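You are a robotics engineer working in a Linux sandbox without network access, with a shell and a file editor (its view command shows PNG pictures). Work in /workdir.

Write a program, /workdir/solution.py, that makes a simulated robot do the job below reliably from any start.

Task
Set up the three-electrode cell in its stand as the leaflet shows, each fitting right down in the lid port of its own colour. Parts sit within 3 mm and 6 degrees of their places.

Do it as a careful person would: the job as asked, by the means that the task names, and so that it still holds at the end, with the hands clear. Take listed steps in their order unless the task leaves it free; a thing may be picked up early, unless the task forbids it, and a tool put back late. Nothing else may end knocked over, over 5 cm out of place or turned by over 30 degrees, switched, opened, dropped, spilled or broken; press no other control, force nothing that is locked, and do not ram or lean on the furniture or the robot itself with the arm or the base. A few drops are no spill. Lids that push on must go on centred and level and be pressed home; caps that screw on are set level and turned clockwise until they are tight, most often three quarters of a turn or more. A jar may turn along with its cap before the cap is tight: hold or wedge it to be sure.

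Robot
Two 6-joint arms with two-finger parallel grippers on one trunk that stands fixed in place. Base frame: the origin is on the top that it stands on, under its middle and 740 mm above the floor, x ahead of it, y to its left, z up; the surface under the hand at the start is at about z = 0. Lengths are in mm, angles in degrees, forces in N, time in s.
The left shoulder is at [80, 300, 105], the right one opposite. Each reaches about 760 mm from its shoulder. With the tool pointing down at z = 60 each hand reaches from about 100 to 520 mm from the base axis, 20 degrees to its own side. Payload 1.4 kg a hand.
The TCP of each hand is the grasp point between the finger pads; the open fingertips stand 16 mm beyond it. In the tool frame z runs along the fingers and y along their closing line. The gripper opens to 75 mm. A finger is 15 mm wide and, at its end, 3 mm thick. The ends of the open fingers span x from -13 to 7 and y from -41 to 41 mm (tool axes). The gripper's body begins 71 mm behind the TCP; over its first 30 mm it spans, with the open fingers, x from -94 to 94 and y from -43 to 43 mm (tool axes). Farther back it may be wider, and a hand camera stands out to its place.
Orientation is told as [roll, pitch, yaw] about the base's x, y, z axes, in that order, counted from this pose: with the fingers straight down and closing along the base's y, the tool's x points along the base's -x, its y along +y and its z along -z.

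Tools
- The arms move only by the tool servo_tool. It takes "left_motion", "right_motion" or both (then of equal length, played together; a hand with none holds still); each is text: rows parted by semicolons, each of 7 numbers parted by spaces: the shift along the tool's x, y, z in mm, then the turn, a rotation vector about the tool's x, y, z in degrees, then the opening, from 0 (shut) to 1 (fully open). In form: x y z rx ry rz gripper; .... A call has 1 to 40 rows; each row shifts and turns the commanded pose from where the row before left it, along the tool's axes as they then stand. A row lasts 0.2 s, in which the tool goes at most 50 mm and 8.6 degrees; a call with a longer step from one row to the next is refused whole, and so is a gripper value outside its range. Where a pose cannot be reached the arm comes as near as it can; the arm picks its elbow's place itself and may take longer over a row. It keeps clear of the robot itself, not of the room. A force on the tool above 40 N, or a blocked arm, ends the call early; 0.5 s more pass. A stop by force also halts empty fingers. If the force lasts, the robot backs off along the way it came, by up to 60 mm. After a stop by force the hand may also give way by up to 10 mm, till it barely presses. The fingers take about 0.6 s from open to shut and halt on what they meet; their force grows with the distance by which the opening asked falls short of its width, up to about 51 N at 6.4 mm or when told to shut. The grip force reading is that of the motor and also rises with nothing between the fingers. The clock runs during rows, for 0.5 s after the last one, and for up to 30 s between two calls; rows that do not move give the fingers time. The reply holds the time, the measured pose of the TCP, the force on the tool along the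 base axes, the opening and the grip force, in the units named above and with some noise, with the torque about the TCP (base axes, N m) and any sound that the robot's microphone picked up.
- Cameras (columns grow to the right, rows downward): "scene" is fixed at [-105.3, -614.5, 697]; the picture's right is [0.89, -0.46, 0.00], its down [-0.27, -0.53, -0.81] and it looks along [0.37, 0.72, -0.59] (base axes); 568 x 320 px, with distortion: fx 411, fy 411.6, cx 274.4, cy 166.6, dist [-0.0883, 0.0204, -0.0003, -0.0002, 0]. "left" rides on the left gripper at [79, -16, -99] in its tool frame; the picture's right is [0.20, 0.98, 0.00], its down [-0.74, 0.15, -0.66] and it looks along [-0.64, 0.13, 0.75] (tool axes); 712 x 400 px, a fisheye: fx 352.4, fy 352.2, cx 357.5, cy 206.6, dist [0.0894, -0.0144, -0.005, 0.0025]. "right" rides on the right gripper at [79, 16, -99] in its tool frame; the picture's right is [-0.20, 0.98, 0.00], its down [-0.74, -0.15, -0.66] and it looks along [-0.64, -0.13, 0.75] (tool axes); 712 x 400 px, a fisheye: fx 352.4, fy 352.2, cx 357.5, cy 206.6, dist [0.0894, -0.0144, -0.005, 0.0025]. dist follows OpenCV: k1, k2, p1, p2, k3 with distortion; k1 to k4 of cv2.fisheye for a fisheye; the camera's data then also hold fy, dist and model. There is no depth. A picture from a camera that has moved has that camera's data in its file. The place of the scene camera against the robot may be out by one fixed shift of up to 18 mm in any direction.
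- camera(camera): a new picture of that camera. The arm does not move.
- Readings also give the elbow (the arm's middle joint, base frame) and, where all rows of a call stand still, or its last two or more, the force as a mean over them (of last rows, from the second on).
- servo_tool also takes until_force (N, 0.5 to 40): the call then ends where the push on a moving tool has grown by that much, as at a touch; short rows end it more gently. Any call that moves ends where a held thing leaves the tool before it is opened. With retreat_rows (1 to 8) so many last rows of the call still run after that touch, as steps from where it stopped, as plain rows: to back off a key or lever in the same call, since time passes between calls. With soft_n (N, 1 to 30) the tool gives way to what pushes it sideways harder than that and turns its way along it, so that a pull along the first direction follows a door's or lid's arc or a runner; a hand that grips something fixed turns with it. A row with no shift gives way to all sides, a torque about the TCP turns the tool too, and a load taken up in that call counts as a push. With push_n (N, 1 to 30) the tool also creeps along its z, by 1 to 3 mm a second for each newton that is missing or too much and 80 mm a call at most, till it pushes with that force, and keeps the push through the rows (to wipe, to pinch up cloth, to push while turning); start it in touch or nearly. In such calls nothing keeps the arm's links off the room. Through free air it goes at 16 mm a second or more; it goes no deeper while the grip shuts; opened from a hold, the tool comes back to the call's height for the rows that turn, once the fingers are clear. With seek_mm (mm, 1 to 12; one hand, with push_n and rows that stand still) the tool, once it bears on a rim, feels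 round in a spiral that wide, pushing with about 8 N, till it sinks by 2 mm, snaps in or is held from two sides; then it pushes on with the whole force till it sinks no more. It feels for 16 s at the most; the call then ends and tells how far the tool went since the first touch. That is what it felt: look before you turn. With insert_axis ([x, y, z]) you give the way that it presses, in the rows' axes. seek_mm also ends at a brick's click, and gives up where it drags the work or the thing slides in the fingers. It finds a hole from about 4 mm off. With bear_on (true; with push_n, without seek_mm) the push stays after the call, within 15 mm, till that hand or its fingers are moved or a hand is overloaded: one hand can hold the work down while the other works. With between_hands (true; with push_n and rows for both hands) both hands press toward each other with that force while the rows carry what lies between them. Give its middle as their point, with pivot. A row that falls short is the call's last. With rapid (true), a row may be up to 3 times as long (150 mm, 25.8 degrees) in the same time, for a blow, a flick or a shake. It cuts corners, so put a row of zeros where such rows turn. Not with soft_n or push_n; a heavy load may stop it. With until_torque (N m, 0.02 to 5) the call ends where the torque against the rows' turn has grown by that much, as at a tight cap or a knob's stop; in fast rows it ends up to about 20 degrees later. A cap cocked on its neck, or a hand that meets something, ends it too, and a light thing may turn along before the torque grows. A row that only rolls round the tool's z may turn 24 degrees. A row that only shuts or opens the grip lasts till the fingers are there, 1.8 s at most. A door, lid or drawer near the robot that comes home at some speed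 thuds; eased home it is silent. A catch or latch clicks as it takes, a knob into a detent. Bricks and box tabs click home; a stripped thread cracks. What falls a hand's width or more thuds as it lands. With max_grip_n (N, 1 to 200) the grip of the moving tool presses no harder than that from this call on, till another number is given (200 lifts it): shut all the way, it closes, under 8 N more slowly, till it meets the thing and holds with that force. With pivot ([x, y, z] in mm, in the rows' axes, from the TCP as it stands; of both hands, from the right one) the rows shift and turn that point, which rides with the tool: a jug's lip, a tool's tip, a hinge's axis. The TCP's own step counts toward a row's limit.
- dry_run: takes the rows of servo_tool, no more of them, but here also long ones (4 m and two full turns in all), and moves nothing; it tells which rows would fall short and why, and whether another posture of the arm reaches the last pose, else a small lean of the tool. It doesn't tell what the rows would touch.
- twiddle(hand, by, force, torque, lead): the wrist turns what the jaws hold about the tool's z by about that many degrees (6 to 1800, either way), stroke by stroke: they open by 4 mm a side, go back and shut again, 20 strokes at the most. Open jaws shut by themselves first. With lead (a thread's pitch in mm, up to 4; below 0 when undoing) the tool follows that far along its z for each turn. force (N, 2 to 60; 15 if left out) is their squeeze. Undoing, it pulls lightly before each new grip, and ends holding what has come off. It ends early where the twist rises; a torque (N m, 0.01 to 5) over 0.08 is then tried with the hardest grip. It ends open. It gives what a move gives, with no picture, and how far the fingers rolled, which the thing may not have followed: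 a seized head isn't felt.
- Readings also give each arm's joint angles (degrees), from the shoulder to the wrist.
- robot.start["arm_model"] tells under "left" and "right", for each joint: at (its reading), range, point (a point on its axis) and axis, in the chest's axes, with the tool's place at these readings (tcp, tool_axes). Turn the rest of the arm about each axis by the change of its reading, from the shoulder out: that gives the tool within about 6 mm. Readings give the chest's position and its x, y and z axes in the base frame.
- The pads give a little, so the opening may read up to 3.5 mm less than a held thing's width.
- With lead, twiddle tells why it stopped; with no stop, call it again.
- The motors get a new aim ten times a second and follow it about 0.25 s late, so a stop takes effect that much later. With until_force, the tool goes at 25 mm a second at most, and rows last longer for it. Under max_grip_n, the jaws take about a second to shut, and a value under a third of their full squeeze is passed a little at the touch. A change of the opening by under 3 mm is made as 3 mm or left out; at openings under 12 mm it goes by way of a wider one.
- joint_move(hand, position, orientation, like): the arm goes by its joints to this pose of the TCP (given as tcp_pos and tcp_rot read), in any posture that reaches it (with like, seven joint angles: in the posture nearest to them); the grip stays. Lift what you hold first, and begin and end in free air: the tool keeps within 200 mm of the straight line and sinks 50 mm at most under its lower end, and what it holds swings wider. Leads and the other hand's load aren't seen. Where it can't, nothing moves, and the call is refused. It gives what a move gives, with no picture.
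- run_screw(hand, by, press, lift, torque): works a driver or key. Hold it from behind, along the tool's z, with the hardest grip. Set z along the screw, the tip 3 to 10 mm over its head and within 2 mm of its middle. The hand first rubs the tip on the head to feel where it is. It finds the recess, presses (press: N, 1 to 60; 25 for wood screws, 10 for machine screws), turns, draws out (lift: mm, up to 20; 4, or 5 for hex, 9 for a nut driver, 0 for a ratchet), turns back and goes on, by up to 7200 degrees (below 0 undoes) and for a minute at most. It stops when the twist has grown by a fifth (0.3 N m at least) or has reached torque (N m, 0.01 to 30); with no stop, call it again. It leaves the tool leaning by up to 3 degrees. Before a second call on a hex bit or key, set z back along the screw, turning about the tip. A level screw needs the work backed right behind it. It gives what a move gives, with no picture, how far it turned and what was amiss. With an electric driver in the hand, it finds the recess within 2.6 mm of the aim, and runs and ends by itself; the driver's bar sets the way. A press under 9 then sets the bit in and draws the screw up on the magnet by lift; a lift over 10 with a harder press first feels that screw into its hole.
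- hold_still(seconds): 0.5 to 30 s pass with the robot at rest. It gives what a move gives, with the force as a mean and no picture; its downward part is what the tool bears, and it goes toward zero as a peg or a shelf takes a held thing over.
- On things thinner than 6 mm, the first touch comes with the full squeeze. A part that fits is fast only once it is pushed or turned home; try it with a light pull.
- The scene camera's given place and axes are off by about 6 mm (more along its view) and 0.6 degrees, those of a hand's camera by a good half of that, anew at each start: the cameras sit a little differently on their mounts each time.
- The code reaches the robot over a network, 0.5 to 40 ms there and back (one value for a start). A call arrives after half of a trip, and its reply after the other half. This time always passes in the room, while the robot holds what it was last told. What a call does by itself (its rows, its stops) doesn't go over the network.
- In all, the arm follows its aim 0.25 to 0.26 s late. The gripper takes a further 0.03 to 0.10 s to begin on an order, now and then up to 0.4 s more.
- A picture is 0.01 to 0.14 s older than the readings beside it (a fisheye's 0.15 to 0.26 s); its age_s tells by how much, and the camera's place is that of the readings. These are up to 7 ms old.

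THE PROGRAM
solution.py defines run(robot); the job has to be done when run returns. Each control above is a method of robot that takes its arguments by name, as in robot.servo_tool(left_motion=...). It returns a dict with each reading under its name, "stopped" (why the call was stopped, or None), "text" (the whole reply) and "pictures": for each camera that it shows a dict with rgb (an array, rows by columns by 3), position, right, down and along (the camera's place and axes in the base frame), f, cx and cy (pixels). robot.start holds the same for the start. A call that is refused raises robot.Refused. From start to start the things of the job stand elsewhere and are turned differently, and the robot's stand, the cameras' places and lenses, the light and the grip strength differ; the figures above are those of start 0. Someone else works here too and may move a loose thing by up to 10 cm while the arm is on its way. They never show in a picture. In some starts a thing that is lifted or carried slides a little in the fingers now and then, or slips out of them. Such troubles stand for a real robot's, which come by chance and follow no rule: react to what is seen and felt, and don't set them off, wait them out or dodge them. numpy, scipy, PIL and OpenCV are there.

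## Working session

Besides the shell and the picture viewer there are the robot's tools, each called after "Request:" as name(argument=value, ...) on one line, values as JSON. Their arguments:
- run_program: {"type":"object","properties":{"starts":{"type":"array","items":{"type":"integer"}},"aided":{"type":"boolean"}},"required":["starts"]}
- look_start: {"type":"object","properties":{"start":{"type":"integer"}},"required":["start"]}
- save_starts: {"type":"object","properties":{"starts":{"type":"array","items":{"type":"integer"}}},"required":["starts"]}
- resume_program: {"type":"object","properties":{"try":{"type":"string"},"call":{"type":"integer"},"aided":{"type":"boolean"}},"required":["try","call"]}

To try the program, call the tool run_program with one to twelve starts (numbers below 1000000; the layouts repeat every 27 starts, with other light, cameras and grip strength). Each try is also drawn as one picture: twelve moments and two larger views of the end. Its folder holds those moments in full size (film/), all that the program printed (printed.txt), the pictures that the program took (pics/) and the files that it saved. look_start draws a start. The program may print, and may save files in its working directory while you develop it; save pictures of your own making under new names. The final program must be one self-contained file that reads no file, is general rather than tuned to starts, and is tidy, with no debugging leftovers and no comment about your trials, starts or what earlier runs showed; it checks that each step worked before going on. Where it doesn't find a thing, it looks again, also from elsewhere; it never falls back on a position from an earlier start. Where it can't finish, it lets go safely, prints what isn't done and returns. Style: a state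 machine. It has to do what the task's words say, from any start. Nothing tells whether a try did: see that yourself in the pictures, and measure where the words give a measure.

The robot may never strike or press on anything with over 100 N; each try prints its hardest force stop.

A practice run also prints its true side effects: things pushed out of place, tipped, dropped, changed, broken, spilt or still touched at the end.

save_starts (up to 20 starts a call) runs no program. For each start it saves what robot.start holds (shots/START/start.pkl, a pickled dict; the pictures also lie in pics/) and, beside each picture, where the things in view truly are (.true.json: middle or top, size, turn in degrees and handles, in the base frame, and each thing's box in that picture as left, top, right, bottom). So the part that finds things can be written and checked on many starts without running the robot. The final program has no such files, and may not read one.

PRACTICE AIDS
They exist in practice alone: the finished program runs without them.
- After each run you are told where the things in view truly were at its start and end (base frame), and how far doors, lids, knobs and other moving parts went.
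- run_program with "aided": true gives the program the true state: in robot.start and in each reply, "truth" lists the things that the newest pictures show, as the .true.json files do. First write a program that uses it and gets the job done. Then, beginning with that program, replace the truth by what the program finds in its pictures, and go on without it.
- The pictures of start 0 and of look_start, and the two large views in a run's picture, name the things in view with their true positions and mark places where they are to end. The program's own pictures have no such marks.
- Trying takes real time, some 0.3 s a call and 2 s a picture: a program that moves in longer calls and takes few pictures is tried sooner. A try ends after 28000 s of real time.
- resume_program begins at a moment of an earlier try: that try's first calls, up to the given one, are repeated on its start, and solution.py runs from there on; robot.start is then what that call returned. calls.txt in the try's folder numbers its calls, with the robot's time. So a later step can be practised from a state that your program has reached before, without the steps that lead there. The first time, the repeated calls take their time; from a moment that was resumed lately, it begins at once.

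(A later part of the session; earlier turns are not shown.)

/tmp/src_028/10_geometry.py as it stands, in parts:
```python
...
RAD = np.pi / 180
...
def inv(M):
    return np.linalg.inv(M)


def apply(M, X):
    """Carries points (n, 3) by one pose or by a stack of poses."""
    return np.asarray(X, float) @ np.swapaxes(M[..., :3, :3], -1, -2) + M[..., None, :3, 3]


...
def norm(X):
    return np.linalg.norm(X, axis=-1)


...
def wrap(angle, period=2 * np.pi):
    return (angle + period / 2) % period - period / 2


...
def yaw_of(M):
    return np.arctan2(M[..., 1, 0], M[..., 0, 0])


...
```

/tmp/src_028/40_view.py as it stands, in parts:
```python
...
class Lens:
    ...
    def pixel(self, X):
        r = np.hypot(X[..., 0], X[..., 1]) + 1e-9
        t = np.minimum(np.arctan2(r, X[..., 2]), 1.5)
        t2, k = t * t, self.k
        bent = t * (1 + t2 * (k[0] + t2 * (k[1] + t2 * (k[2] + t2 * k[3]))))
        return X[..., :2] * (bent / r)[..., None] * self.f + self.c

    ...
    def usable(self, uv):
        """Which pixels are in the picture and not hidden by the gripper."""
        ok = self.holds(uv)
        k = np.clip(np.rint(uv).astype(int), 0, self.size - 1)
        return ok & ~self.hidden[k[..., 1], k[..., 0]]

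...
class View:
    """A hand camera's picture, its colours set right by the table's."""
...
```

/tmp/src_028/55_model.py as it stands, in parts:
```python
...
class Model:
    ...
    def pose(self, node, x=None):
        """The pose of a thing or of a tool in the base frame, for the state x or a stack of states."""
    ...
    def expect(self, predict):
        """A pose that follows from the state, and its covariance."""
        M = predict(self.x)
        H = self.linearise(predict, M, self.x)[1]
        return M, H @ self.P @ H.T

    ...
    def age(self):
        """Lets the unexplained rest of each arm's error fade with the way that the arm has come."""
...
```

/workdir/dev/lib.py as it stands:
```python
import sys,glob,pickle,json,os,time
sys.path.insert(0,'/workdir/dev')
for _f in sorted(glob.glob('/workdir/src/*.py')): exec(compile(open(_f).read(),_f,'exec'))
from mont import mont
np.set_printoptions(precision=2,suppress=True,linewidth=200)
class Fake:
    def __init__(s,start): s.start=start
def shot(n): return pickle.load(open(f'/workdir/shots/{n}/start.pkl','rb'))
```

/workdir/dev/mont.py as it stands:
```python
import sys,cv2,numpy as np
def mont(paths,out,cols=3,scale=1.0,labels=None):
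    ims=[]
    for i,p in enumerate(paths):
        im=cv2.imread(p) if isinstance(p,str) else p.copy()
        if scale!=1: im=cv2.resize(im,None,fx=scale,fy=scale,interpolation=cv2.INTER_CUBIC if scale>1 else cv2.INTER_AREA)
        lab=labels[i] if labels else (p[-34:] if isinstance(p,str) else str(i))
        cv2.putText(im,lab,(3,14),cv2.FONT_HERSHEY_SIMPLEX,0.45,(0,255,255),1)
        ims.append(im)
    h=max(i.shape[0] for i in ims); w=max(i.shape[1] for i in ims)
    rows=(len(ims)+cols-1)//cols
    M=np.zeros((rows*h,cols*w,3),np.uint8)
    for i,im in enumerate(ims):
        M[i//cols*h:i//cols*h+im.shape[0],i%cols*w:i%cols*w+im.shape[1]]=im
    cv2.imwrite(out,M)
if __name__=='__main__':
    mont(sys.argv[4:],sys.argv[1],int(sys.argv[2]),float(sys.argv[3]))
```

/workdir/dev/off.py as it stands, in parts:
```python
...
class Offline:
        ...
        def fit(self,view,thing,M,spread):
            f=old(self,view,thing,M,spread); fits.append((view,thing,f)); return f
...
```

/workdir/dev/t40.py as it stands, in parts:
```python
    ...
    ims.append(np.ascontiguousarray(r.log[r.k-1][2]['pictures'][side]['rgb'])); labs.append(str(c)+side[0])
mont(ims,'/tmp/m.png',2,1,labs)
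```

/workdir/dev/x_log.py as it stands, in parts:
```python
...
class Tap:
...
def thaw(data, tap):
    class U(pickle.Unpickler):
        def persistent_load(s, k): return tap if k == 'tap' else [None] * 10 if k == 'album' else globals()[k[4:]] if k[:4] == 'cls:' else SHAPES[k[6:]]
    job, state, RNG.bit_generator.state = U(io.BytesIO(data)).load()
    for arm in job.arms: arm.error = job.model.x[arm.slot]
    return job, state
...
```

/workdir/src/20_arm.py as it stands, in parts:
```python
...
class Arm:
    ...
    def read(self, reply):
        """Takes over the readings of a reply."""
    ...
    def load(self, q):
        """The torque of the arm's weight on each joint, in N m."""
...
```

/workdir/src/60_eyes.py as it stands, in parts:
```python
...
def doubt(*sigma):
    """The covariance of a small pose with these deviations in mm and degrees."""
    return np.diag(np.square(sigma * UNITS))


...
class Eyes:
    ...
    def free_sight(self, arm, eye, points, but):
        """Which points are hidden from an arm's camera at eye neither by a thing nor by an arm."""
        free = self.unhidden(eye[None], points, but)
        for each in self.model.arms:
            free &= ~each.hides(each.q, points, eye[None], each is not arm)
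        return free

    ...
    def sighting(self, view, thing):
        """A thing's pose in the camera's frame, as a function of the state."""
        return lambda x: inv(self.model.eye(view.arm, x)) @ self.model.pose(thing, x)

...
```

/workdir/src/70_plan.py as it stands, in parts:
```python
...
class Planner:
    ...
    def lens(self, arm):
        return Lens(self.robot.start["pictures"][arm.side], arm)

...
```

```bash
cd /workdir; cat dev/replay.py | head -40; cat dev/x_log.py; cat src/40_view.py; ls runs/*/log.pkl | wc -l; nproc; free -g | head -2
```

```text
from lib import *
NAMES={'cell stand':'stand','cell lid':'lid','glass cell':'cell','electrode holder':'rack','port stopper':'black','gas tube':'yellow','counter electrode':'red','reference electrode':'blue','working electrode':'green'}
def tpose(t): return upright(t['centre'][0],t['centre'][1],0,t['yaw']*RAD)
sig=lambda *s:np.diag((np.array(s)*UNITS)**2)
def draw(v,M,E,good=None,s=2,im=None):
    if im is None: im=cv2.resize(v.rgb.clip(0,255).astype(np.uint8)[:,:,::-1],None,fx=s,fy=s,interpolation=cv2.INTER_CUBIC)
    for k,p in enumerate(v.lens.pixel(apply(M,E[:,:3]))): cv2.circle(im,tuple(((p*s+(s-1)/2)*16).astype(int)),14,(0,255,0) if good is not None and good[k] else (255,0,255),-1,cv2.LINE_AA,4)
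    return im
def crop(v,im,M,c,w,h,s):
    return cv2.getRectSubPix(im,(w,h),tuple((v.lens.pixel(apply(M,[c]))[0]*s).astype(float)))[::-1,::-1].copy()
def replay(run,stop=999,verbose=False,skip=lambda k,e:False):
    start,log,T1=pickle.load(open(f'/workdir/runs/{run}/log.pkl','rb'))
    A={s:Arm(Fake(start),s) for s in ('left','right')}; m=Model(list(A.values())); obs=[]
    T={NAMES[t['name']]:t for t in start['truth'] if t['name'] in NAMES}; T={**{NAMES[n]:t for n,t in T1.items() if n in NAMES},**T}
    for n in ('stand','lid','cell','rack'): m.put(m.things[n],None,tpose(T[n]),sig(.5,.5,.1,.03,.03,.5))
    for n in SLOTS: m.put(m.things[n],m.things['rack'],shift([SLOTS[n],0,78]),sig(.4,.4,.2,.5,.5,.1))
    for s,a in A.items():
        v=View(start['pictures'][s],a,True); pr=lambda x:inv(a.lens_seat(x[...,a.slot])); F=Fit(v,fingers_shape(a.width),*m.expect(pr)); m.update(pr,F.M,F.information,F.pull)
    for k,e in enumerate(log[:stop]):
        a=A[e['side']]; a.read(e['reply'])
        if skip(k,e): continue
        m.age(); v=View(e['pic'],a); line=''
        for n,t in m.things.items():
            if n in ('rack','leaflet'): continue
            pr=lambda x:inv(m.eye(a,x))@m.pose(t,x); M,S=m.expect(pr)
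            if not v.usable(v.lens.pixel(M[:3,3]+M[:3,2]*20)) and n!='rack': continue
            C=m.eye(a)
            def sight(X,C=C,t=t):
                h=np.zeros(len(X),bool)
                for o in m.things.values():
                    if o is not t and not o.lost: B=inv(m.pose(o))@C; h|=o.shape.hides(apply(B,X),B[:3,3],0 if t.parent is o else 0.5)
                return ~h
            F=Fit(v,t.shape,M,S+sig(.3,.3,.3,.1,.1,.1),sight)
            if F.count<20: continue
            line+=' %s %.2f/%d/%.0f'%(n,F.support,F.count,F.surprise)
            if F.support>NEED.get(n,2) and F.surprise<40: m.update(pr,F.M,F.information,F.pull)
            obs.append(dict(k=k,n=n,v=v,M=m.expect(pr)[0],S=m.expect(pr)[1],F=F,sight=sight,tag=e['tag']))
        v.slopes={}
        if verbose: print(k,e['side'][0],line)
    return m,A,obs


import pickle, time, traceback, io, builtins
RESUME = None
DROPS = None
np.set_printoptions(suppress=True)
TRUE = {'cell stand':'stand','cell lid':'lid','glass cell':'cell','electrode holder':'rack','port stopper':'black','gas tube':'yellow','counter electrode':'red','reference electrode':'blue','working electrode':'green'}
class Early(Exception): pass
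class Tap:
    def __init__(s, robot):
        s.robot, s.start, s.log, s.truth, s.base, s.spent, s.Refused = robot, robot.start, [], {}, 0, {}, robot.Refused
        s.drops, s.state = [], None
        if DROPS and type(robot).__name__ != 'Offline':
            s.drops = list(min(DROPS, key=lambda d: norm(np.subtract(d[0], robot.start['left_tcp_pos'] + robot.start['right_tcp_pos'])))[1])
    def inject(s, name, kw):
        if name == 'servo_tool' and s.drops and s.drops[0][0] == '*':
            s.rng = s.__dict__.get('rng') or np.random.default_rng(s.drops[0][1])
            key = [k for k in kw if k.endswith('_motion')][0]; rows = kw[key].split('; ')
            if len(rows) > 5 and s.rng.random() < s.drops[0][2]:
                r = dict(s.robot.servo_tool(**{**kw, key: '; '.join(rows[:s.rng.integers(1, len(rows))])})); r['stopped'] = 'test %s %s' % (s.job.name, s.state); return r
            return
        if name != 'servo_tool' or not s.drops or isinstance(s.drops[0][2], str) or (s.job.name, s.state) != s.drops[0][:2] or s.job.thing.parent is not s.job.arm: return
        key = s.job.arm.side + '_motion'
        if key not in kw: return
        rows = kw[key].split('; '); k = max(1, int(len(rows) * s.drops[0][2])); w = (s.job.part.width + 7) / 75
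        if isinstance(s.drops[0][2], int):
            k = min(s.drops[0][2], len(rows) - 2); arm = s.job.arm; rows = rows[:k] + [x.rsplit(' ', 1)[0] + ' %.3f' % (w + 0.05) for x in rows[k:k + 3]]
            r = dict(s.robot.servo_tool(**{key: '; '.join(rows)})); r['stopped'] = 'test: let go'; aim = arm.aim; arm.read(r)
            for x in rows: aim = aim @ small(np.array(x.split()[:6], float) * UNITS)
            step = unsmall(inv(aim) @ arm.fk(arm.q + arm.sag)) / UNITS
            s.robot.servo_tool(**{key: ' '.join('%.4f' % v for v in step) + ' %.3f; 0 0 0 0 0 0 0; 0 0 0 0 0 0 0; 0 0 0 0 0 0 0' % w}); r[arm.side + '_gripper_width'] = 0.0
            print('   LET GO', s.drops.pop(0), 'of', len(kw[key].split('; ')), r[arm.side + '_tcp_pos'], [(t['centre'], t['tilt']) for t in r.get('truth') or [] if TRUE.get(t['name']) == s.job.name]); return r
        s.robot.servo_tool(**{key: '; '.join(rows[:k])})
        if len(s.drops[0]) > 3 and abs(s.drops[0][3]) > 1: s.robot.servo_tool(**{key: '; '.join(['0 0 0 0 %.1f 0 0' % (s.drops[0][3] / 6)] * 6)})
        s.robot.servo_tool(**{key: '; '.join(['0 0 0 0 0 0 %.3f' % w] * 5)})
        if len(s.drops[0]) < 4 and s.job.name in ('cell', 'lid'): s.robot.servo_tool(**{key: '; '.join(['%.1f %.1f %.1f 0 0 0 %.3f' % (*(10 * s.job.arm.hand()[2, :3]), w)] * 4)})
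        r = dict(s.robot.servo_tool(**{key: '; '.join(['0 0 0 0 0 0 0'] * 3)})); r['stopped'] = 'test: let go'
        print('   LET GO', s.drops.pop(0), r[s.job.arm.side + '_tcp_pos']); return r
    def misplace(s):
        j = s.job
        if s.drops and isinstance(s.drops[0][2], str) and j.todo and (j.todo[0], s.state) == s.drops[0][:2]:
            _, _, name, far = s.drops.pop(0); t = j.things[name]; rng = np.random.default_rng(len(s.log)); best = None
            rest = j.model.blocks([o for o in j.things.values() if o.root() is not t])
            for a in rng.uniform(0, 7, 12):
                W = shift([far * np.cos(a), far * np.sin(a), 0]) @ t.local @ turn(2, rng.normal(0, 0.2) * far / 100)
                pts = apply(W, mirrored([(dict(rack=115, stand=70).get(name, 25), dict(rack=35, stand=55).get(name, 25), 5), (0, 30, 5)]))
                m = min(block_gaps(rest, pts).min(), 40) + min(min(norm(pts - a.base).min() for a in j.arms) - 170, 0) + min(440 - min(norm(W[:3, 3] - a.base) for a in j.arms), 0)
                if best is None or m > best[0]: best = m, W
            print('   MISPLACED', name, (best[1] - t.local)[:2, 3].round(), round(wrap(yaw_of(best[1]) - yaw_of(t.local)) / RAD)); t.local = best[1]
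    def __getattr__(s, name):
        def call(**kw):
            t = time.time(); r = s.inject(name, kw) or getattr(s.robot, name)(**kw); s.spent[name] = s.spent.get(name, 0) + time.time() - t; s.log.append((name, kw, r)); n = s.base + len(s.log)
            if r.get('stopped'): note('   STOP', n, r['stopped'])
            for w in ('left the', 'slip', 'thud', 'click', 'crack', 'sound', 'hear', 'out of reach'):
                if w in r.get('text', ''): print('   TEXT', n, [l for l in r['text'].split('\n') if w in l]); break
            for t in r.get('truth') or []:
                o = s.truth.get(t['name']); s.truth[t['name']] = t
                if o and t['name'] in TRUE and TRUE[t['name']] != s.job.name and norm(np.subtract(o['centre'], t['centre'])) > 1.8: (print if norm(np.subtract(o['centre'], t['centre'])) > 4 else note)('   TRUTH moved', n, t['name'], o['centre'], t['centre'], t['tilt'])
                if TRUE.get(t['name'], 0) == s.job.name and s.job.thing.parent is s.job.arm:
                    a = s.job.arm; H = shift(r[a.side + '_tcp_pos']) if name != 'camera' else None
                    if H is not None:
                        H[:3, :3] = Rotation.from_euler('xyz', r[a.side + '_tcp_rot'], degrees=True).as_matrix() * [-1, 1, -1]; H = a.hand(a.ik(H))
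                    note('      truth', t['centre'], t['yaw'], t['tilt'], 'inhand', apply(inv(a.hand() if H is None else H), [t['centre']])[0].round(1))
            return r
        return call
def freeze(job, state):
    class P(pickle.Pickler):
        def persistent_id(s, o):
            if isinstance(o, Tap): return 'tap'
            if o is job.eyes.album and len(o) >= 10: return 'album'
            if isinstance(o, type) and globals().get(o.__name__) is o: return 'cls:' + o.__name__
            if isinstance(o, Shape): return 'shape:' + [k for k, v in SHAPES.items() if v is o][0]
    f = io.BytesIO(); P(f).dump((job, state, RNG.bit_generator.state)); return f.getvalue()
def thaw(data, tap):
    class U(pickle.Unpickler):
        def persistent_load(s, k): return tap if k == 'tap' else [None] * 10 if k == 'album' else globals()[k[4:]] if k[:4] == 'cls:' else SHAPES[k[6:]]
    job, state, RNG.bit_generator.state = U(io.BytesIO(data)).load()
    for arm in job.arms: arm.error = job.model.x[arm.slot]
    return job, state
def run(robot, resume=None):
    tap = Tap(robot); t0 = time.time(); log = []; snaps = []; resume = resume or RESUME
    def note(*w):
        log.append(' '.join(map(str, (tap.base + len(tap.log),) + w)))
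        if w[0] == '--' and tap.drops and tap.drops[-1][0] == 'end' and tap.drops[-1][1] not in tap.job.todo: raise Early
        if w[0] == '--': tap.state = w[1]; tap.misplace(); snaps.append((tap.base + len(tap.log), w[1], freeze(tap.job, w[1])))
    globals()['note'] = note; globals()['print'] = lambda *w: (note(*w), builtins.print(*w))[0]
    look = Eyes.look
    def spy(self, arm):
        seen = look(self, arm); note('   look', arm.side[0], ' '.join(n[:3] + '-+'[int(v)] for n, v in seen.items())); return seen
    Eyes.look = spy
    oldfit = Eyes.fit
    def spyfit(self, view, thing, M, spread):
        f = oldfit(self, view, thing, M, spread)
        if isinstance(thing.parent, Arm) and f.count > 5: note('      fit', thing.name, '%.2f n%d su%.0f' % (f.support, f.count, f.surprise), (unsmall(inv(M) @ f.M) / UNITS).round(1))
        return f
    Eyes.fit = spyfit
    try:
        if resume:
            tap.start, _, old = pickle.load(open('/workdir/runs/%s/log.pkl' % resume[0], 'rb'))
            tap.base, _, data = [s for s in old if s[0] == resume[1]][0]
            tap.job, state = thaw(data, tap); tap.job.run(getattr(tap.job, resume[2] if len(resume) > 2 else state))
        else:
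            tap.job = Job(tap); tap.job.run(tap.job.survey)
    except Early:
        pass
    except Exception:
        print(traceback.format_exc()[-900:])
    Eyes.look, Eyes.fit = look, oldfit
    print('todo', tap.job.todo, 'calls', len(tap.log), 'pics', sum(c[0] == 'camera' for c in tap.log), 'real %.0f cpu %.0f' % (time.time() - t0, time.process_time()), 'MB %d' % (__import__('resource').getrusage(0).ru_maxrss / 1e3), {k[:3]: round(v) for k, v in tap.spent.items()})
    if type(robot).__name__ != 'Offline':
        open('notes.txt', 'w').write('\n'.join(log) + '\n'); pickle.dump((tap.start, (tap.base, tap.log), snaps), open('log.pkl', 'wb'))
    else: robot.notes = log
    return tap.job


# ---------------------------------------------------------------- pictures

class Lens:
    """The fisheye of a hand camera, and the part of its picture that the own gripper hides."""

    def __init__(self, picture, arm):
        self.f = np.array([picture["f"], picture.get("fy", picture["f"])])
        self.c = np.array([picture["cx"], picture["cy"]])
        self.k = np.array(picture["dist"])
        self.size = np.array(picture["rgb"].shape[1::-1])
        self.hidden = self.gripper_mask(arm.lens_seat(), arm.width)

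    def pixel(self, X):
        r = np.hypot(X[..., 0], X[..., 1]) + 1e-9
        t = np.minimum(np.arctan2(r, X[..., 2]), 1.5)
        t2, k = t * t, self.k
        bent = t * (1 + t2 * (k[0] + t2 * (k[1] + t2 * (k[2] + t2 * k[3]))))
        return X[..., :2] * (bent / r)[..., None] * self.f + self.c

    def ray(self, uv):
        m = (np.asarray(uv, float) - self.c) / self.f
        d = t = norm(m)[..., None] + 1e-12
        for _ in range(12):
            t2, k = t * t, self.k
            t = d / (1 + t2 * (k[0] + t2 * (k[1] + t2 * (k[2] + t2 * k[3]))))
        return np.concatenate([m / d * np.sin(t), np.cos(t)], -1)

    def holds(self, uv, border=3):
        return ((uv > border) & (uv < self.size - 1 - border)).all(-1)

    def gripper_mask(self, mount, width):
        mask = np.zeros(self.size[::-1], np.uint8)
        parts = [[(x, side * (width / 2 + y), z)
                  for z, near, far, thick in FINGER[k:k + 2] for x in (near, far) for y in (0, thick)]
                 for side in (-1, 1) for k in range(len(FINGER) - 1)]
        parts += [[(x, y, z) for x, z in ((-80, -58), (12, -58), (12, -90)) for y in (y0, y0 + 20)]
                  for y0 in range(-70, 70, 20)]
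        for part in parts:
            cv2.fillConvexPoly(mask, cv2.convexHull(self.pixel(apply(inv(mount), part)).astype(np.int32)), 1)
        return cv2.dilate(mask, np.ones((7, 7), np.uint8)) > 0

    def usable(self, uv):
        """Which pixels are in the picture and not hidden by the gripper."""
        ok = self.holds(uv)
        k = np.clip(np.rint(uv).astype(int), 0, self.size - 1)
        return ok & ~self.hidden[k[..., 1], k[..., 0]]

    def shows(self, eye, points, border, reach):
        """Which points a camera at eye has well inside its picture and within reach."""
        X = apply(inv(eye), points)
        uv = self.pixel(X)
        return self.usable(uv) & self.holds(uv, border) & (norm(X) < reach)


TABLE = np.array([95, 118, 138], np.float32)  # The colour that the table is given in every picture.


class View:
    """A hand camera's picture, its colours set right by the table's."""

    def __init__(self, picture, arm, fingers=False):
        self.lens, self.arm = Lens(picture, arm), arm
        rgb = np.asarray(picture["rgb"], np.float32)
        self.rgb = rgb * TABLE / self.table_colour(rgb, arm.hand() @ arm.lens_seat())
        self.lens.hidden &= not fingers
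        self.image = cv2.GaussianBlur(138 * (self.rgb / 138) ** 1.5, (0, 0), 0.6)
        self.slopes = {}

    def table_colour(self, rgb, eye):
        """The commonest bluish colour among the pixels that look onto the table."""
        uv = np.mgrid[4:self.lens.size[0]:8, 4:self.lens.size[1]:8].reshape(2, -1).T
        rays = self.lens.ray(uv) @ eye[:3, :3].T
        foot = eye[:3, 3] - rays * (eye[2, 3] / np.minimum(rays[:, 2:], -1e-3))
        on = (foot[:, 0] > 0) & (foot[:, 0] < 650) & (np.abs(foot[:, 1]) < 700) & ~self.lens.hidden[uv[:, 1], uv[:, 0]]
        colours = rgb[uv[on, 1], uv[on, 0]] + 1
        blue = np.log(colours[:, 2] / colours[:, 0])
        colours = colours[(colours[:, 1] > 35) & (blue < 0.8)]
        if len(colours) < 100:
            return TABLE
        blue = np.log(colours[:, 2] / colours[:, 0])
        return np.median(colours[blue > np.percentile(blue, 85) - 0.1], 0)

    def slope(self, blur):
        """The colour gradients, along columns and rows, of the picture blurred by so many pixels."""
        if blur not in self.slopes:
            soft = cv2.GaussianBlur(self.rgb, (0, 0), blur)
            slopes = np.stack([cv2.Sobel(soft, cv2.CV_32F, 1 - k, k, scale=blur * 2.5 / 8) for k in (0, 1)], 2)
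            slopes[self.lens.hidden] = 0
            slopes[[0, -1]] = slopes[:, [0, -1]] = 0
            self.slopes[blur] = slopes
        return self.slopes[blur]

    @cached_property
    def likeness(self):
        """For each look, how much each pixel has of it, from 0 to 255."""
        def ramp(v, none, full):
            return np.clip((v - none) / (full - none), 0, 1)

        r, g, b = np.log((cv2.GaussianBlur(self.rgb, (0, 0), 0.7) + 4) / (TABLE + 4)).transpose(2, 0, 1)
        bright = (r + g + b) / 3
        maps = {RED: ramp(r - g, 0.4, 0.75), GREEN: ramp(np.minimum(g - b, g - r + 0.15), 0.16, 0.32),
                BLUE: ramp(np.minimum(b - g, b - r - 0.05), 0.06, 0.22),
                YELLOW: ramp(np.minimum(g - b, r - b - 0.2), 0.25, 0.5),
                DARK: ramp(bright, 0.05, -0.25) * ramp(b - r, 0, -0.1),
                BARE: (ramp(g - b, 0.06, 0.025) * ramp(b - r, -0.2, -0.1) * ramp(b - g, 0.16, 0.08)
                       * ramp(bright, -0.9, -0.6))}
        plain = 1 - np.max([maps[look] for look in (RED, GREEN, BLUE, YELLOW)], 0)
        maps[LIGHT] = plain * ramp(bright, 0.1, 0.35) * ramp(b - r, -0.03, -0.13)
        maps[METAL] = plain * ramp(b - r, -0.08, -0.18) * ramp(bright, -0.5, -0.2)
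        maps[GLASS] = (plain * ramp(g - b, 0.015, 0.06) * ramp(bright, -0.3, -0.1) * ramp(bright, 0.5, 0.3)
                       * ramp(b - r, -0.32, -0.22))
        return {look: np.uint8(255 * share) for look, share in maps.items()}
118
2
               total        used        free      shared  buff/cache   available
Mem:               3           0           3           0           0           3
```

```bash
cd /workdir; sed -n 1,130p src/20_arm.py; grep -n "def stand_shape" -A22 src/45_shapes.py; ls runs/*/log.pkl | sed 's/runs\///; s/_start.*//' | uniq -c | tr '\n' ' '
```

```text
# ---------------------------------------------------------------- the arms

# From each joint to the next, the joints' axes, and which of the seven readings they are.
LINKS = np.array([[0, 0, 0], [20, 0, 105], [0, 0, 264], [-60, 0, 245], [0, 0, 74], [0, 0, 0.]])
AXES = (2, 1, 1, 1, 0, 2)
USED = [0, 1, 3, 4, 5, 6]
TOOL = np.array([44.1, 0, 166.3])
OPEN = 75.0
RUN_UP = 18
WRIST_LAG = 0.09
DRAG_PER_LOAD = np.array([0, 0.4, 0, 0.7, 1.5, 0])
# The links as balls: x, y, z, radius.
LINK_BALLS = {
    0: [(0, 0, 35, 48), (20, 0, 105, 50)],
    1: [(0, 0, z, 40) for z in (60, 110, 160, 210)] + [(0, 0, 264, 46)],
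    2: [(-60, 0, z, 38) for z in (40, 90, 140, 190, 245)],
    3: [(-35, 0, 35, 36), (-60, 0, 74, 42)],
}
# Cuts through a finger: z, near x, far x, thickness.
FINGER = np.array([[16, 6.7, -5.5, 2.8], [8, 7.2, -11.6, 3.9], [0, 7.6, -17.8, 5], [-10, 8, -25.4, 7.5],
                   [-22, 9, -35, 13], [-38, 10, -50, 20], [-58, 12, -75, 28]])
# Link, centre and mass in kg.
MASSES = ((1, (0, 0, 130), 1.2), (2, (-50, 0, 130), 1.0), (3, (-40, 0, 60), 0.45), (5, (0, 0, 70), 0.9))

# What sets the true arm apart from its readings: the base's pose, the joints' zeros, their play and their give under
# load, the camera's seat, and a rest in the joints and at the tool that changes as the arm moves.
BASE, ZERO, PLAY, GIVE, SEAT, REST = (slice(k, k + 6) for k in range(0, 36, 6))
STRAY = slice(36, 39)
ERROR_UNITS = np.r_[UNITS, [RAD] * 18, UNITS, [RAD] * 6, 1, 1, 1]
ERROR_MEAN = ERROR_UNITS * np.r_[0, 0, 0, 0, -0.9, 0, [0] * 6, 0, 0.3, 0, 0.25, 0.2, 0,
                                 0, 0.04, 0.06, 0.3, 0.4, 0, [0] * 15]
ERROR_SIGMA = ERROR_UNITS * np.r_[20, 20, 12, 0.5, 0.6, 0.3, 1.2, 0.8, 1.2, 3.5, 3, 3, 0, 0.15, 0.1, 0.15, 0.15, 0.2,
                                  0, 0.05, 0.1, 0.4, 0.4, 0.4, 1.8, 1.8, 4.2, 0.35, 0.35, 0.35,
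                                  0.1, 0.1, 0.12, 0.2, 0.2, 0.2, 0.6, 0.6, 0.6]


class Arm:
    """One arm: its kinematics, its shape, and moves that make up for the friction of its joints."""

    def __init__(self, robot, side):
        self.robot, self.side, self.other = robot, side, None
        model = robot.start["arm_model"][side]
        self.mirror = model["axis"][0][2]
        self.base = np.array(model["point"][0]) * [1, 1, 0]
        ends = (np.array(model["range"])[USED].T - [0, 0, 0, 0, 90, 0]) * RAD
        ends[:, [0, 4, 5]] *= self.mirror
        self.ends = np.sort(ends, 0)
        self.low = np.maximum(self.ends[0], np.array([-115, -50, 32, -180, -180, -180]) * RAD)
        self.high = np.minimum(self.ends[1], np.array([115, 180, 180, 180, 180, 180]) * RAD)
        self.read(robot.start)
        self.mount = inv(self.tcp) @ camera_pose(robot.start["pictures"][side])
        self.error = ERROR_MEAN.copy()
        self.aim = self.tcp
        self.opening = min(self.width / OPEN, 1)
        self.sag = np.zeros(6)
        self.drag = np.array([0.45, 0.32, 0.85, 0.52, 0.55, 0.65]) * RAD
        self.doubt = np.tile(np.diag([0.5, 0.2]) ** 2, (6, 1, 1))

    def read(self, reply):
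        """Takes over the readings of a reply."""
        self.reply = reply #DEV
        self.tcp = shift(reply[self.side + "_tcp_pos"])
        rotation = Rotation.from_euler("xyz", reply[self.side + "_tcp_rot"], degrees=True)
        self.tcp[:3, :3] = rotation.as_matrix() * [-1, 1, -1]
        joints = (np.array(reply[self.side + "_joint angles"])[USED] - [0, 0, 0, 0, 90, 0]) * RAD
        joints[[0, 4, 5]] *= self.mirror
        solved = self.ik(self.tcp)
        self.q = solved if np.abs(solved - joints).max() < RAD else joints
        self.width = reply[self.side + "_gripper_width"]
        self.force = np.array(reply[self.side + "_contact_force"]) #DEV

    def frames(self, q):
        """The frames of the six links and of the tool, as the readings have them."""
        M, out = shift(self.base), []
        for j in range(6):
            M = M @ shift(LINKS[j]) @ turn(AXES[j], q[..., j])
            out.append(M)
        return out + [M @ shift(TOOL)]

    def fk(self, q):
        return self.frames(q)[-1]

    def load(self, q):
        """The torque of the arm's weight on each joint, in N m."""
        frames, load = self.frames(q), np.zeros(q.shape)
        for link, centre, mass in MASSES:
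            at = apply(frames[link], [centre])[..., 0, :]
            for j in range(1, link + 1):
                lever, axis = at - frames[j][..., :3, 3], frames[j][..., :3, AXES[j]]
                load[..., j] += 0.00981 * mass * (lever[..., 0] * axis[..., 1] - lever[..., 1] * axis[..., 0])
        return load

    def true_frames(self, q, error=None):
        """Where the links and the tool really are at the readings q."""
        error = self.error if error is None else error
        load = self.load(q)
        bent = q + error[..., ZERO] + error[..., REST]
        bent = bent + error[..., PLAY] * np.tanh(load / 0.1) + error[..., GIVE] * load
        seat = shift(self.base + error[..., STRAY]) @ small(error[..., BASE]) @ shift(-self.base)
        return [seat @ M for M in self.frames(bent)]

    def hand(self, q=None):
        """Where the tool really is, now or at the readings q."""
        return self.true_frames(self.q if q is None else q)[-1]

    def lens_seat(self, error=None):
        """The camera's pose in the tool frame."""
        return self.mount @ small((self.error if error is None else error)[..., SEAT])

    def solve(self, T):
        """The readings at which the tool really is at T."""
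        aim = T
        for _ in range(4):
            q = self.ik(aim)
            aim = aim @ inv(self.hand(np.nan_to_num(q))) @ T
        return np.where(np.isnan(q), q, self.ik(aim))

    def ik(self, T):
        """Joint angles with the elbow up; NaN where the pose is out of reach."""
        R = T[..., :3, :3]
        wrist = T[..., :3, 3] - R @ TOOL - self.base
        pan = np.arctan2(wrist[..., 1], wrist[..., 0])
        R = turn(2, -pan)[..., :3, :3] @ R
        pitch = np.arctan2(R[..., 0, 2], R[..., 2, 2]) % (2 * np.pi)
        u = norm(wrist[..., :2]) - LINKS[1, 0] - LINKS[4, 2] * np.sin(pitch)
        v = wrist[..., 2] - LINKS[1, 2] - LINKS[4, 2] * np.cos(pitch)
        a, b = norm(LINKS[2:4])
        with np.errstate(invalid="ignore"):
123:def stand_shape():
124-    s = Shape()
125-    s.ring([0, 0, 35], 36.83, LIGHT, 64, 1, 1, True)
126-    s.ring([0, 0, 33.4], 29, LIGHT, 64, -1, 1, True)
127-    s.ring([0, 0, 15.5], 36.83, LIGHT, 64, 1)
128-    s.ring([0, 0, 15.5], 29, LIGHT, 64, -1, inward=True)
129-    for screw in mirrored([(58, 43, 15.75)]):
130-        s.ring(screw, 2.86, LIGHT, 8)
131-    s.box([-69.8, -54.8, 4.05], [69.8, 54.8, 14.33], DARK, 6)
132-    s.tubes += [(36.83, 29, 15.5, 33.4, LIGHT), (36.83, 30.6, 15.5, 35, LIGHT)]
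133-    s.stands([(LIGHT, circle(33, 35, 14)), (DARK, mirrored([(64, 49, 15), (64, 20, 15), (45, 49, 15), (20, 50, 15)])),
134-              (BARE, mirrored([(80, 45, 5), (80, 15, 5), (60, 65, 5), (25, 65, 5)]))],
135-             poses=turn(2, np.arange(0, 180, 36) * RAD))
136-    s.blocks = [(0, 70, 55, 0, 16), (0, 0, 0, 37, 35)]
137-    return s
138-
139-
140-def lid_shape():
141-    s = Shape()
142-    s.cylinder(29.5, 9.4, LID_TOP, LIGHT, 3)
143-    s.tubes.append((25.5, 0, 0, 9.4, LIGHT))
144-    for name, at in PORTS.items():
145-        s.ring([*at, LID_TOP], 7.93, LOOKS[name], 20)
      1 004       1 005       1 006       1 007       3 008       3 009       2 010       1 011       1 012       1 014       1 015       4 016       6 017       6 018       6 021       8 022       8 023       8 024       7 025       9 026       8 027       1 029       5 030       6 031       8 032      12 033 
```

```bash
cd /workdir; cat > dev/t41.py <<'E'
# collect views of the stand's long faces from logged runs
from off import *
import sys
YAW={}
for n in range(27):
    for f in glob.glob(f'/workdir/shots/{n}/pics/*.true.json'):
        d=json.load(open(f))
        for t in (d if isinstance(d,list) else d.get('things',[])):
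            if t['name']=='cell stand': YAW[n]=t['yaw']
runs=[p.split('/')[-2] for p in sorted(glob.glob('/workdir/runs/*/log.pkl')) if p.split('/')[-2]>='021']
part=int(sys.argv[1]); out=[]
xs=np.arange(-80,80.01,0.5); zs=np.arange(20,-2.01,-0.5)
for name in runs[part::2]:
    try:
        r=Offline(name,0)
    except Exception as e: print(name,'fail',e); continue
    if r.base: continue
    n=int(name.split('start')[1].split('_')[0])%27
    last={}; cur=None
    for k,(fn,kw,rep) in enumerate(r.log):
        if fn!='camera':
            for s in('left','right'):
                if s+'_tcp_pos' in rep: last[s]=rep
            continue
        c=k+1; sn=[s for s in r.snaps if s[0]>=c]
        if not sn: break
        if cur!=sn[0][0]:
            tap=Tap(r); j,_=thaw(sn[0][2],tap); cur=sn[0][0]
        if 'black' not in j.todo: break
        st=j.things['stand']
        if st.lost: continue
        for a in j.arms:
            if a.side in last: a.read(last[a.side])
        arm=[a for a in j.arms if a.side==kw['camera']][0]
        v=View(rep['pictures'][arm.side],arm); j.model.age()
        M,S=j.model.expect(j.eyes.sighting(v,st))
        if norm(M[:3,3])>800: continue
        eye=inv(M)[:3,3]
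        if abs(eye[1])<60: continue
        f=j.eyes.fit(v,st,M,S+doubt(1.5,1.5,1.5,.5,.5,.5))
        if not f.holds: continue
        M=f.M; eye=inv(M)[:3,3]; side=np.sign(eye[1]); pose=j.model.pose(st)
        P=np.array([[(x*-side,55*side,z) for x in xs] for z in zs]); uv=v.lens.pixel(apply(M,P.reshape(-1,3))).reshape(len(zs),-1,2)
        strip=cv2.remap(v.rgb,uv.astype(np.float32),None,cv2.INTER_CUBIC)
        row=P[23]; free=v.lens.usable(uv[23])&j.eyes.free_sight(arm,apply(pose,[eye])[0],apply(pose,row),st)
        if free[20:-20].mean()<0.5: continue
        flip=abs(wrap(yaw_of(pose)-YAW[n]*RAD))>np.pi/2
        J=np.c_[uv[23,161]-uv[23,159],uv[22,160]-uv[24,160]]
        out.append(dict(run=name,c=c,eye=eye,has=(side<0)!=flip,strip=strip.astype(np.float16),free=free,J=J,support=f.support,uv=uv[23,160]))
    print(name,len(out),flush=True)
pickle.dump(out,open('/tmp/strips%d.pkl'%part,'wb'))
E
cd dev; (OMP_NUM_THREADS=1 python3 t41.py 0 > /tmp/o0 2>&1 & OMP_NUM_THREADS=1 python3 t41.py 1 > /tmp/o1 2>&1; wait); tail -3 /tmp/o0 /tmp/o1
```

```text
tail: option used in invalid context -- 3
```

```bash
cd /workdir/dev; tail -n 3 /tmp/o0; tail -n 3 /tmp/o1; cat > t42.py <<'E'
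from lib import *
D=pickle.load(open('/tmp/strips0.pkl','rb'))+pickle.load(open('/tmp/strips1.pkl','rb'))
for d in D:
    J=d['J']; d['tall']=abs(np.linalg.det(J))/norm(J[:,0]); d['wide']=norm(J[:,0])
print(len(D),sum(d['has'] for d in D))
rng=np.random.default_rng(0)
cols=[]
for has in (True,False):
    S=sorted([d for d in D if d['has']==has],key=lambda d:-d['tall']); S=[S[k] for k in np.linspace(0,len(S)-1,20).astype(int)]
    ims=[]
    for d in S:
        im=(d['strip'].astype(np.float32)*1.6).clip(0,255).astype(np.uint8)[:,:,::-1]; im=cv2.resize(im,None,fx=1.5,fy=1.2); im=np.hstack([np.zeros((im.shape[0],130,3),np.uint8),im]); im=np.ascontiguousarray(im)
        cv2.putText(im,'t%.2f w%.2f'%(d['tall'],d['wide']),(2,18),0,0.45,(0,255,255)); cv2.putText(im,'%d %d %d'%tuple(d['eye']),(2,38),0,0.45,(0,255,255)); ims.append(im)
    cols.append(np.vstack(ims))
cv2.imwrite('/tmp/m.png',np.hstack(cols))
E
python3 t42.py
```

```text
033_start21 702
033_start24 725
033_start5 734
    flip=abs(wrap(yaw_of(pose)-YAW[n]*RAD))>np.pi/2
                               ~~~^^^
KeyError: 14Traceback (most recent call last):
  File "/workdir/dev/t42.py", line 2, in <module>
    D=pickle.load(open('/tmp/strips0.pkl','rb'))+pickle.load(open('/tmp/strips1.pkl','rb'))
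                                                             ~~~~^^^^^^^^^^^^^^^^^^^^^^^^^
FileNotFoundError: [Errno 2] No such file or directory: '/tmp/strips1.pkl'
```

View /tmp/m.png

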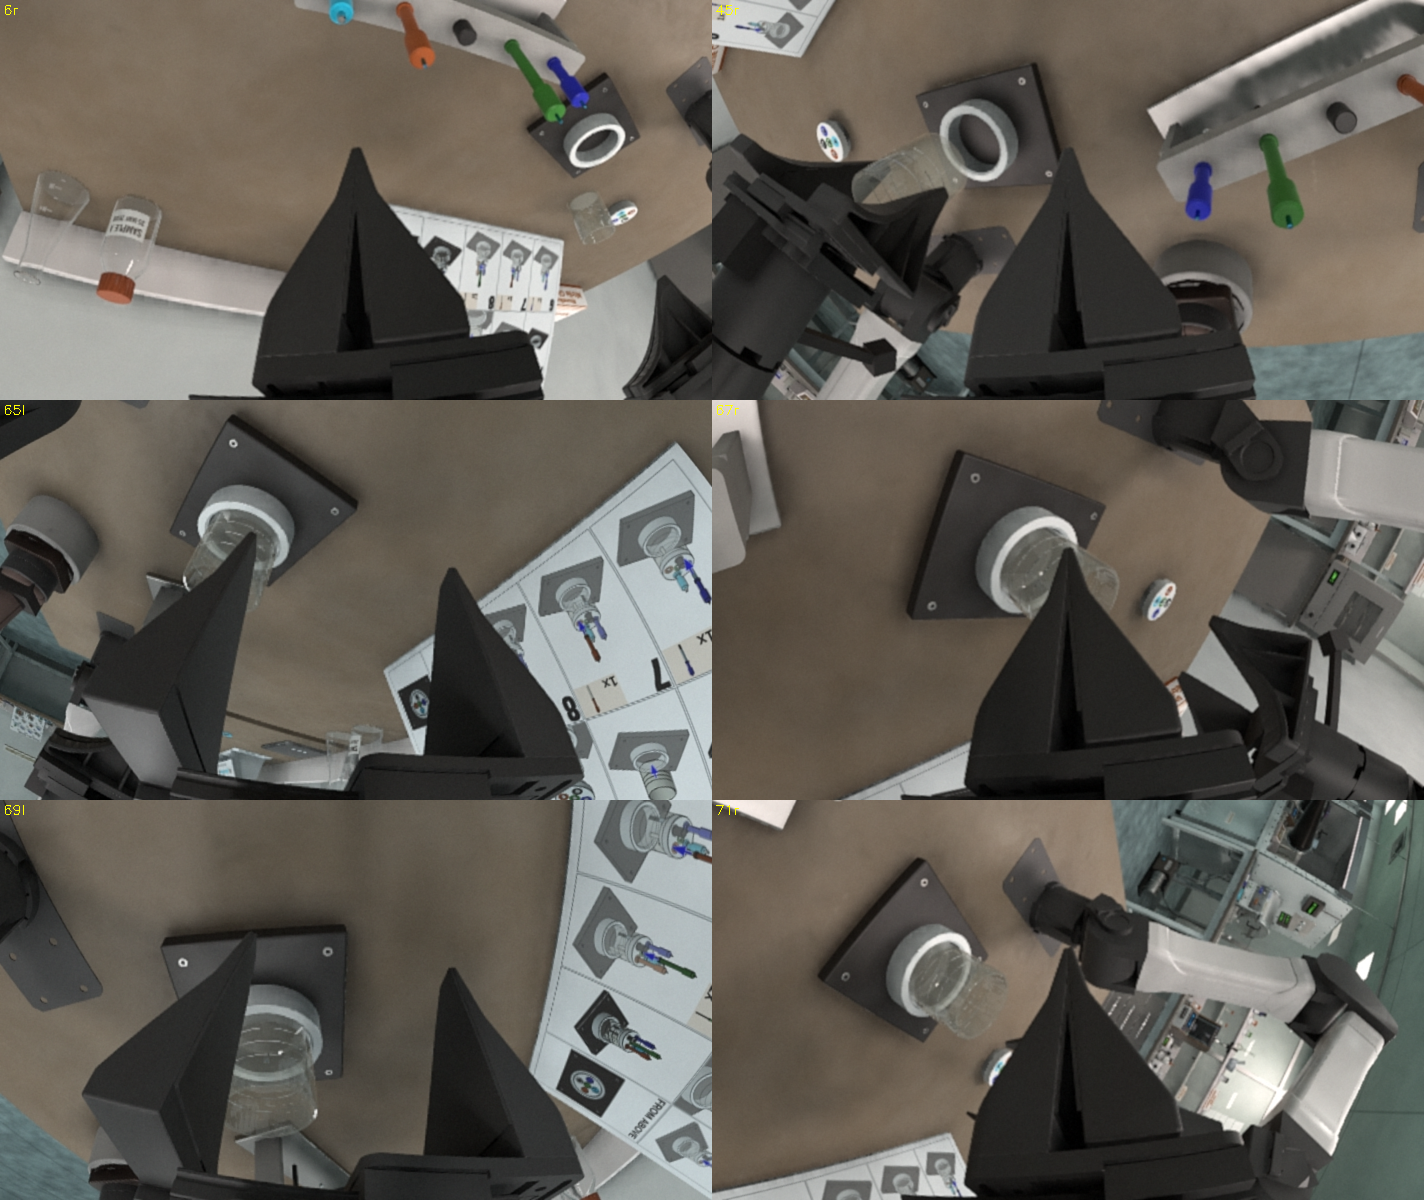

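```bash
cd /workdir/dev; sed -i "s#shots/{n}/pics#shots/{41 if n==14 else n}/pics#" t41.py; time OMP_NUM_THREADS=1 python3 t41.py 1 > /tmp/o1 2>&1; tail -n 2 /tmp/o1; python3 t42.py
```

```text
033_start4 759
033_start7 769
1503 717
real	2m45.334s
user	2m38.294s
sys	0m4.724s
```

View /tmp/m.png

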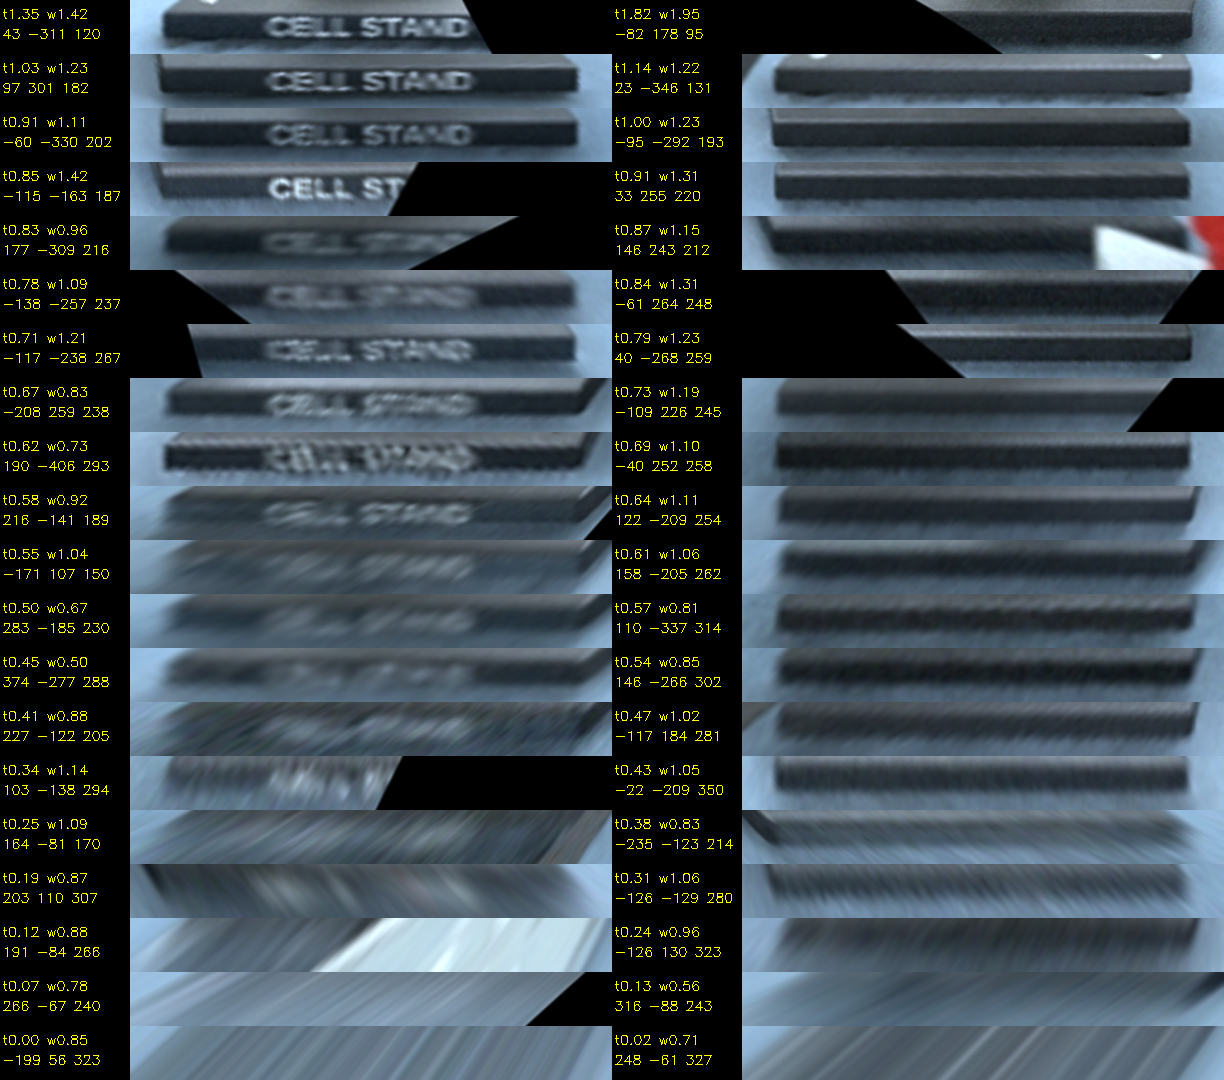

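```bash
ls -la /tmp/strips*.pkl /tmp/m.png
```

```text
-rw-r--r-- 1 agent agent  1065460 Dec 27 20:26 /tmp/m.png
-rw-r--r-- 1 agent agent 64069731 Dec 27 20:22 /tmp/strips0.pkl
-rw-r--r-- 1 agent agent 67124659 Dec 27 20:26 /tmp/strips1.pkl
```

```bash
cd /workdir/dev; cat > t43.py <<'E'
from lib import *
import matplotlib; matplotlib.use('Agg')
E
python3 t43.py 2>&1 | tail -n1; cat > t43.py <<'E'
from lib import *
D=pickle.load(open('/tmp/strips0.pkl','rb'))+pickle.load(open('/tmp/strips1.pkl','rb'))
xs=np.arange(-80,80.01,0.5); zs=np.arange(20,-2.01,-0.5)
ix=lambda x:np.rint((np.array(x)+80)*2).astype(int); iz=lambda z:np.rint((20-np.array(z))*2).astype(int)
R=[]
for d in D:
    J=d['J']; tall=abs(np.linalg.det(J))/norm(J[:,0]); wide=norm(J[:,0]); s=d['strip'].astype(np.float32)
    X=np.r_[-30:31:2,-58:-42:2,44:59:2]
    free=d['free'][ix(X)]
    g=s.mean(2)[iz([7,8.5,10])][:,ix(X)].mean(0); r=s[...,0][iz([7,8.5,10])][:,ix(X)].mean(0)
    if free[:31].mean()<0.6 or free[31:].mean()<0.5: continue
    a,b=r[:31][free[:31]],r[31:][free[31:]]
    R.append((d['has'],tall,wide,free.all(),g[:31].mean()-g[31:].mean(),np.log(np.median(a)/np.median(b)),np.median(a)-np.median(b),np.median(b),len(R)))
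    d['k']=len(R)-1
R=np.array(R,float)
for col,nm in ((4,'old'),(5,'logratio red med'),(6,'diff red med')):
  print(nm)
  for allfree in (1,0):
    if col==4 and not allfree: continue
    for lo,hi in ((.2,.3),(.3,.35),(.35,.4),(.4,.5),(.5,.65),(.65,3)):
        m=(R[:,1]>lo)&(R[:,1]<=hi)&(R[:,3]==allfree)
        a,b=R[m&(R[:,0]==1),col],R[m&(R[:,0]==0),col]
        if len(a) and len(b): print('  free',allfree,lo,hi,'has',len(a),np.percentile(a,[0,2,10,50]),'not',len(b),np.percentile(b,[50,90,98,100]))
E
python3 t43.py
```

```text
ModuleNotFoundError: No module named 'matplotlib'
old
  free 1 0.2 0.3 has 42 [-5.42 -1.61  6.72 14.3 ] not 26 [0.14 2.96 4.49 4.8 ]
  free 1 0.3 0.35 has 17 [ 8.4   9.94 13.42 21.39] not 14 [0.65 2.62 3.19 3.33]
  free 1 0.35 0.4 has 17 [-4.34  3.14 21.45 26.13] not 37 [-0.24  2.94  3.82  4.04]
  free 1 0.4 0.5 has 55 [-18.88  -0.57  20.19  27.37] not 51 [-0.2   1.72  2.69  2.83]
  free 1 0.5 0.65 has 115 [17.08 18.16 24.31 34.51] not 124 [0.07 2.19 3.35 4.24]
  free 1 0.65 3 has 163 [25.65 26.84 28.69 37.07] not 163 [-0.14  2.08  3.19  6.33]
logratio red med
  free 1 0.2 0.3 has 42 [-0.07 -0.02  0.16  0.31] not 26 [0.01 0.09 0.12 0.12]
  free 1 0.3 0.35 has 17 [0.21 0.24 0.34 0.4 ] not 14 [0.02 0.05 0.06 0.06]
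  free 1 0.35 0.4 has 17 [-0.2  -0.03  0.33  0.5 ] not 37 [-0.01  0.06  0.09  0.11]
  free 1 0.4 0.5 has 55 [-0.24 -0.15  0.51  0.63] not 51 [-0.    0.05  0.12  0.13]
  free 1 0.5 0.65 has 115 [0.37 0.45 0.65 0.79] not 124 [0.01 0.08 0.12 0.16]
  free 1 0.65 3 has 163 [0.8  0.9  0.99 1.1 ] not 163 [-0.01  0.09  0.13  0.17]
  free 0 0.2 0.3 has 7 [0.23 0.24 0.26 0.38] not 17 [-0.04  0.07  0.12  0.12]
  free 0 0.3 0.35 has 1 [0.55 0.55 0.55 0.55] not 2 [-0.14 -0.02  0.01  0.01]
  free 0 0.35 0.4 has 11 [0.4  0.42 0.46 0.71] not 11 [0.06 0.09 0.1  0.1 ]
  free 0 0.4 0.5 has 22 [0.24 0.26 0.3  0.43] not 19 [0.05 0.12 0.63 0.91]
  free 0 0.5 0.65 has 26 [0.75 0.76 0.77 0.93] not 41 [0.03 0.18 0.23 0.25]
  free 0 0.65 3 has 107 [0.58 0.59 0.67 1.06] not 158 [0.02 0.21 0.31 0.4 ]
diff red med
  free 1 0.2 0.3 has 42 [-3.73 -0.96  6.14 16.68] not 26 [0.5  3.46 4.52 4.7 ]
  free 1 0.3 0.35 has 17 [ 9.83 10.94 14.22 22.18] not 14 [0.7  1.75 2.64 2.94]
  free 1 0.35 0.4 has 17 [-17.75  -4.25  24.51  26.82] not 37 [-0.17  2.36  3.6   3.68]
  free 1 0.4 0.5 has 55 [-14.56  -7.68  21.13  27.83] not 51 [-0.06  1.54  3.08  3.42]
  free 1 0.5 0.65 has 115 [18.03 20.45 25.68 33.74] not 124 [0.33 2.44 3.49 4.84]
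  free 1 0.65 3 has 163 [25.28 26.3  29.83 38.07] not 163 [-0.17  1.98  2.91  5.17]
  free 0 0.2 0.3 has 7 [10.08 10.67 13.03 26.29] not 17 [-1.62  2.92  5.34  5.7 ]
  free 0 0.3 0.35 has 1 [24.13 24.13 24.13 24.13] not 2 [-5.72 -0.62  0.4   0.65]
  free 0 0.35 0.4 has 11 [19.68 20.45 23.55 35.59] not 11 [2.24 3.08 3.12 3.13]
  free 0 0.4 0.5 has 22 [10.36 10.96 12.32 18.68] not 19 [ 1.52  4.23 34.76 51.8 ]
  free 0 0.5 0.65 has 26 [27.84 28.13 29.   37.76] not 41 [0.71 5.42 6.94 7.67]
  free 0 0.65 3 has 107 [21.45 21.99 28.87 32.86] not 158 [0.33 4.37 6.07 7.16]
```

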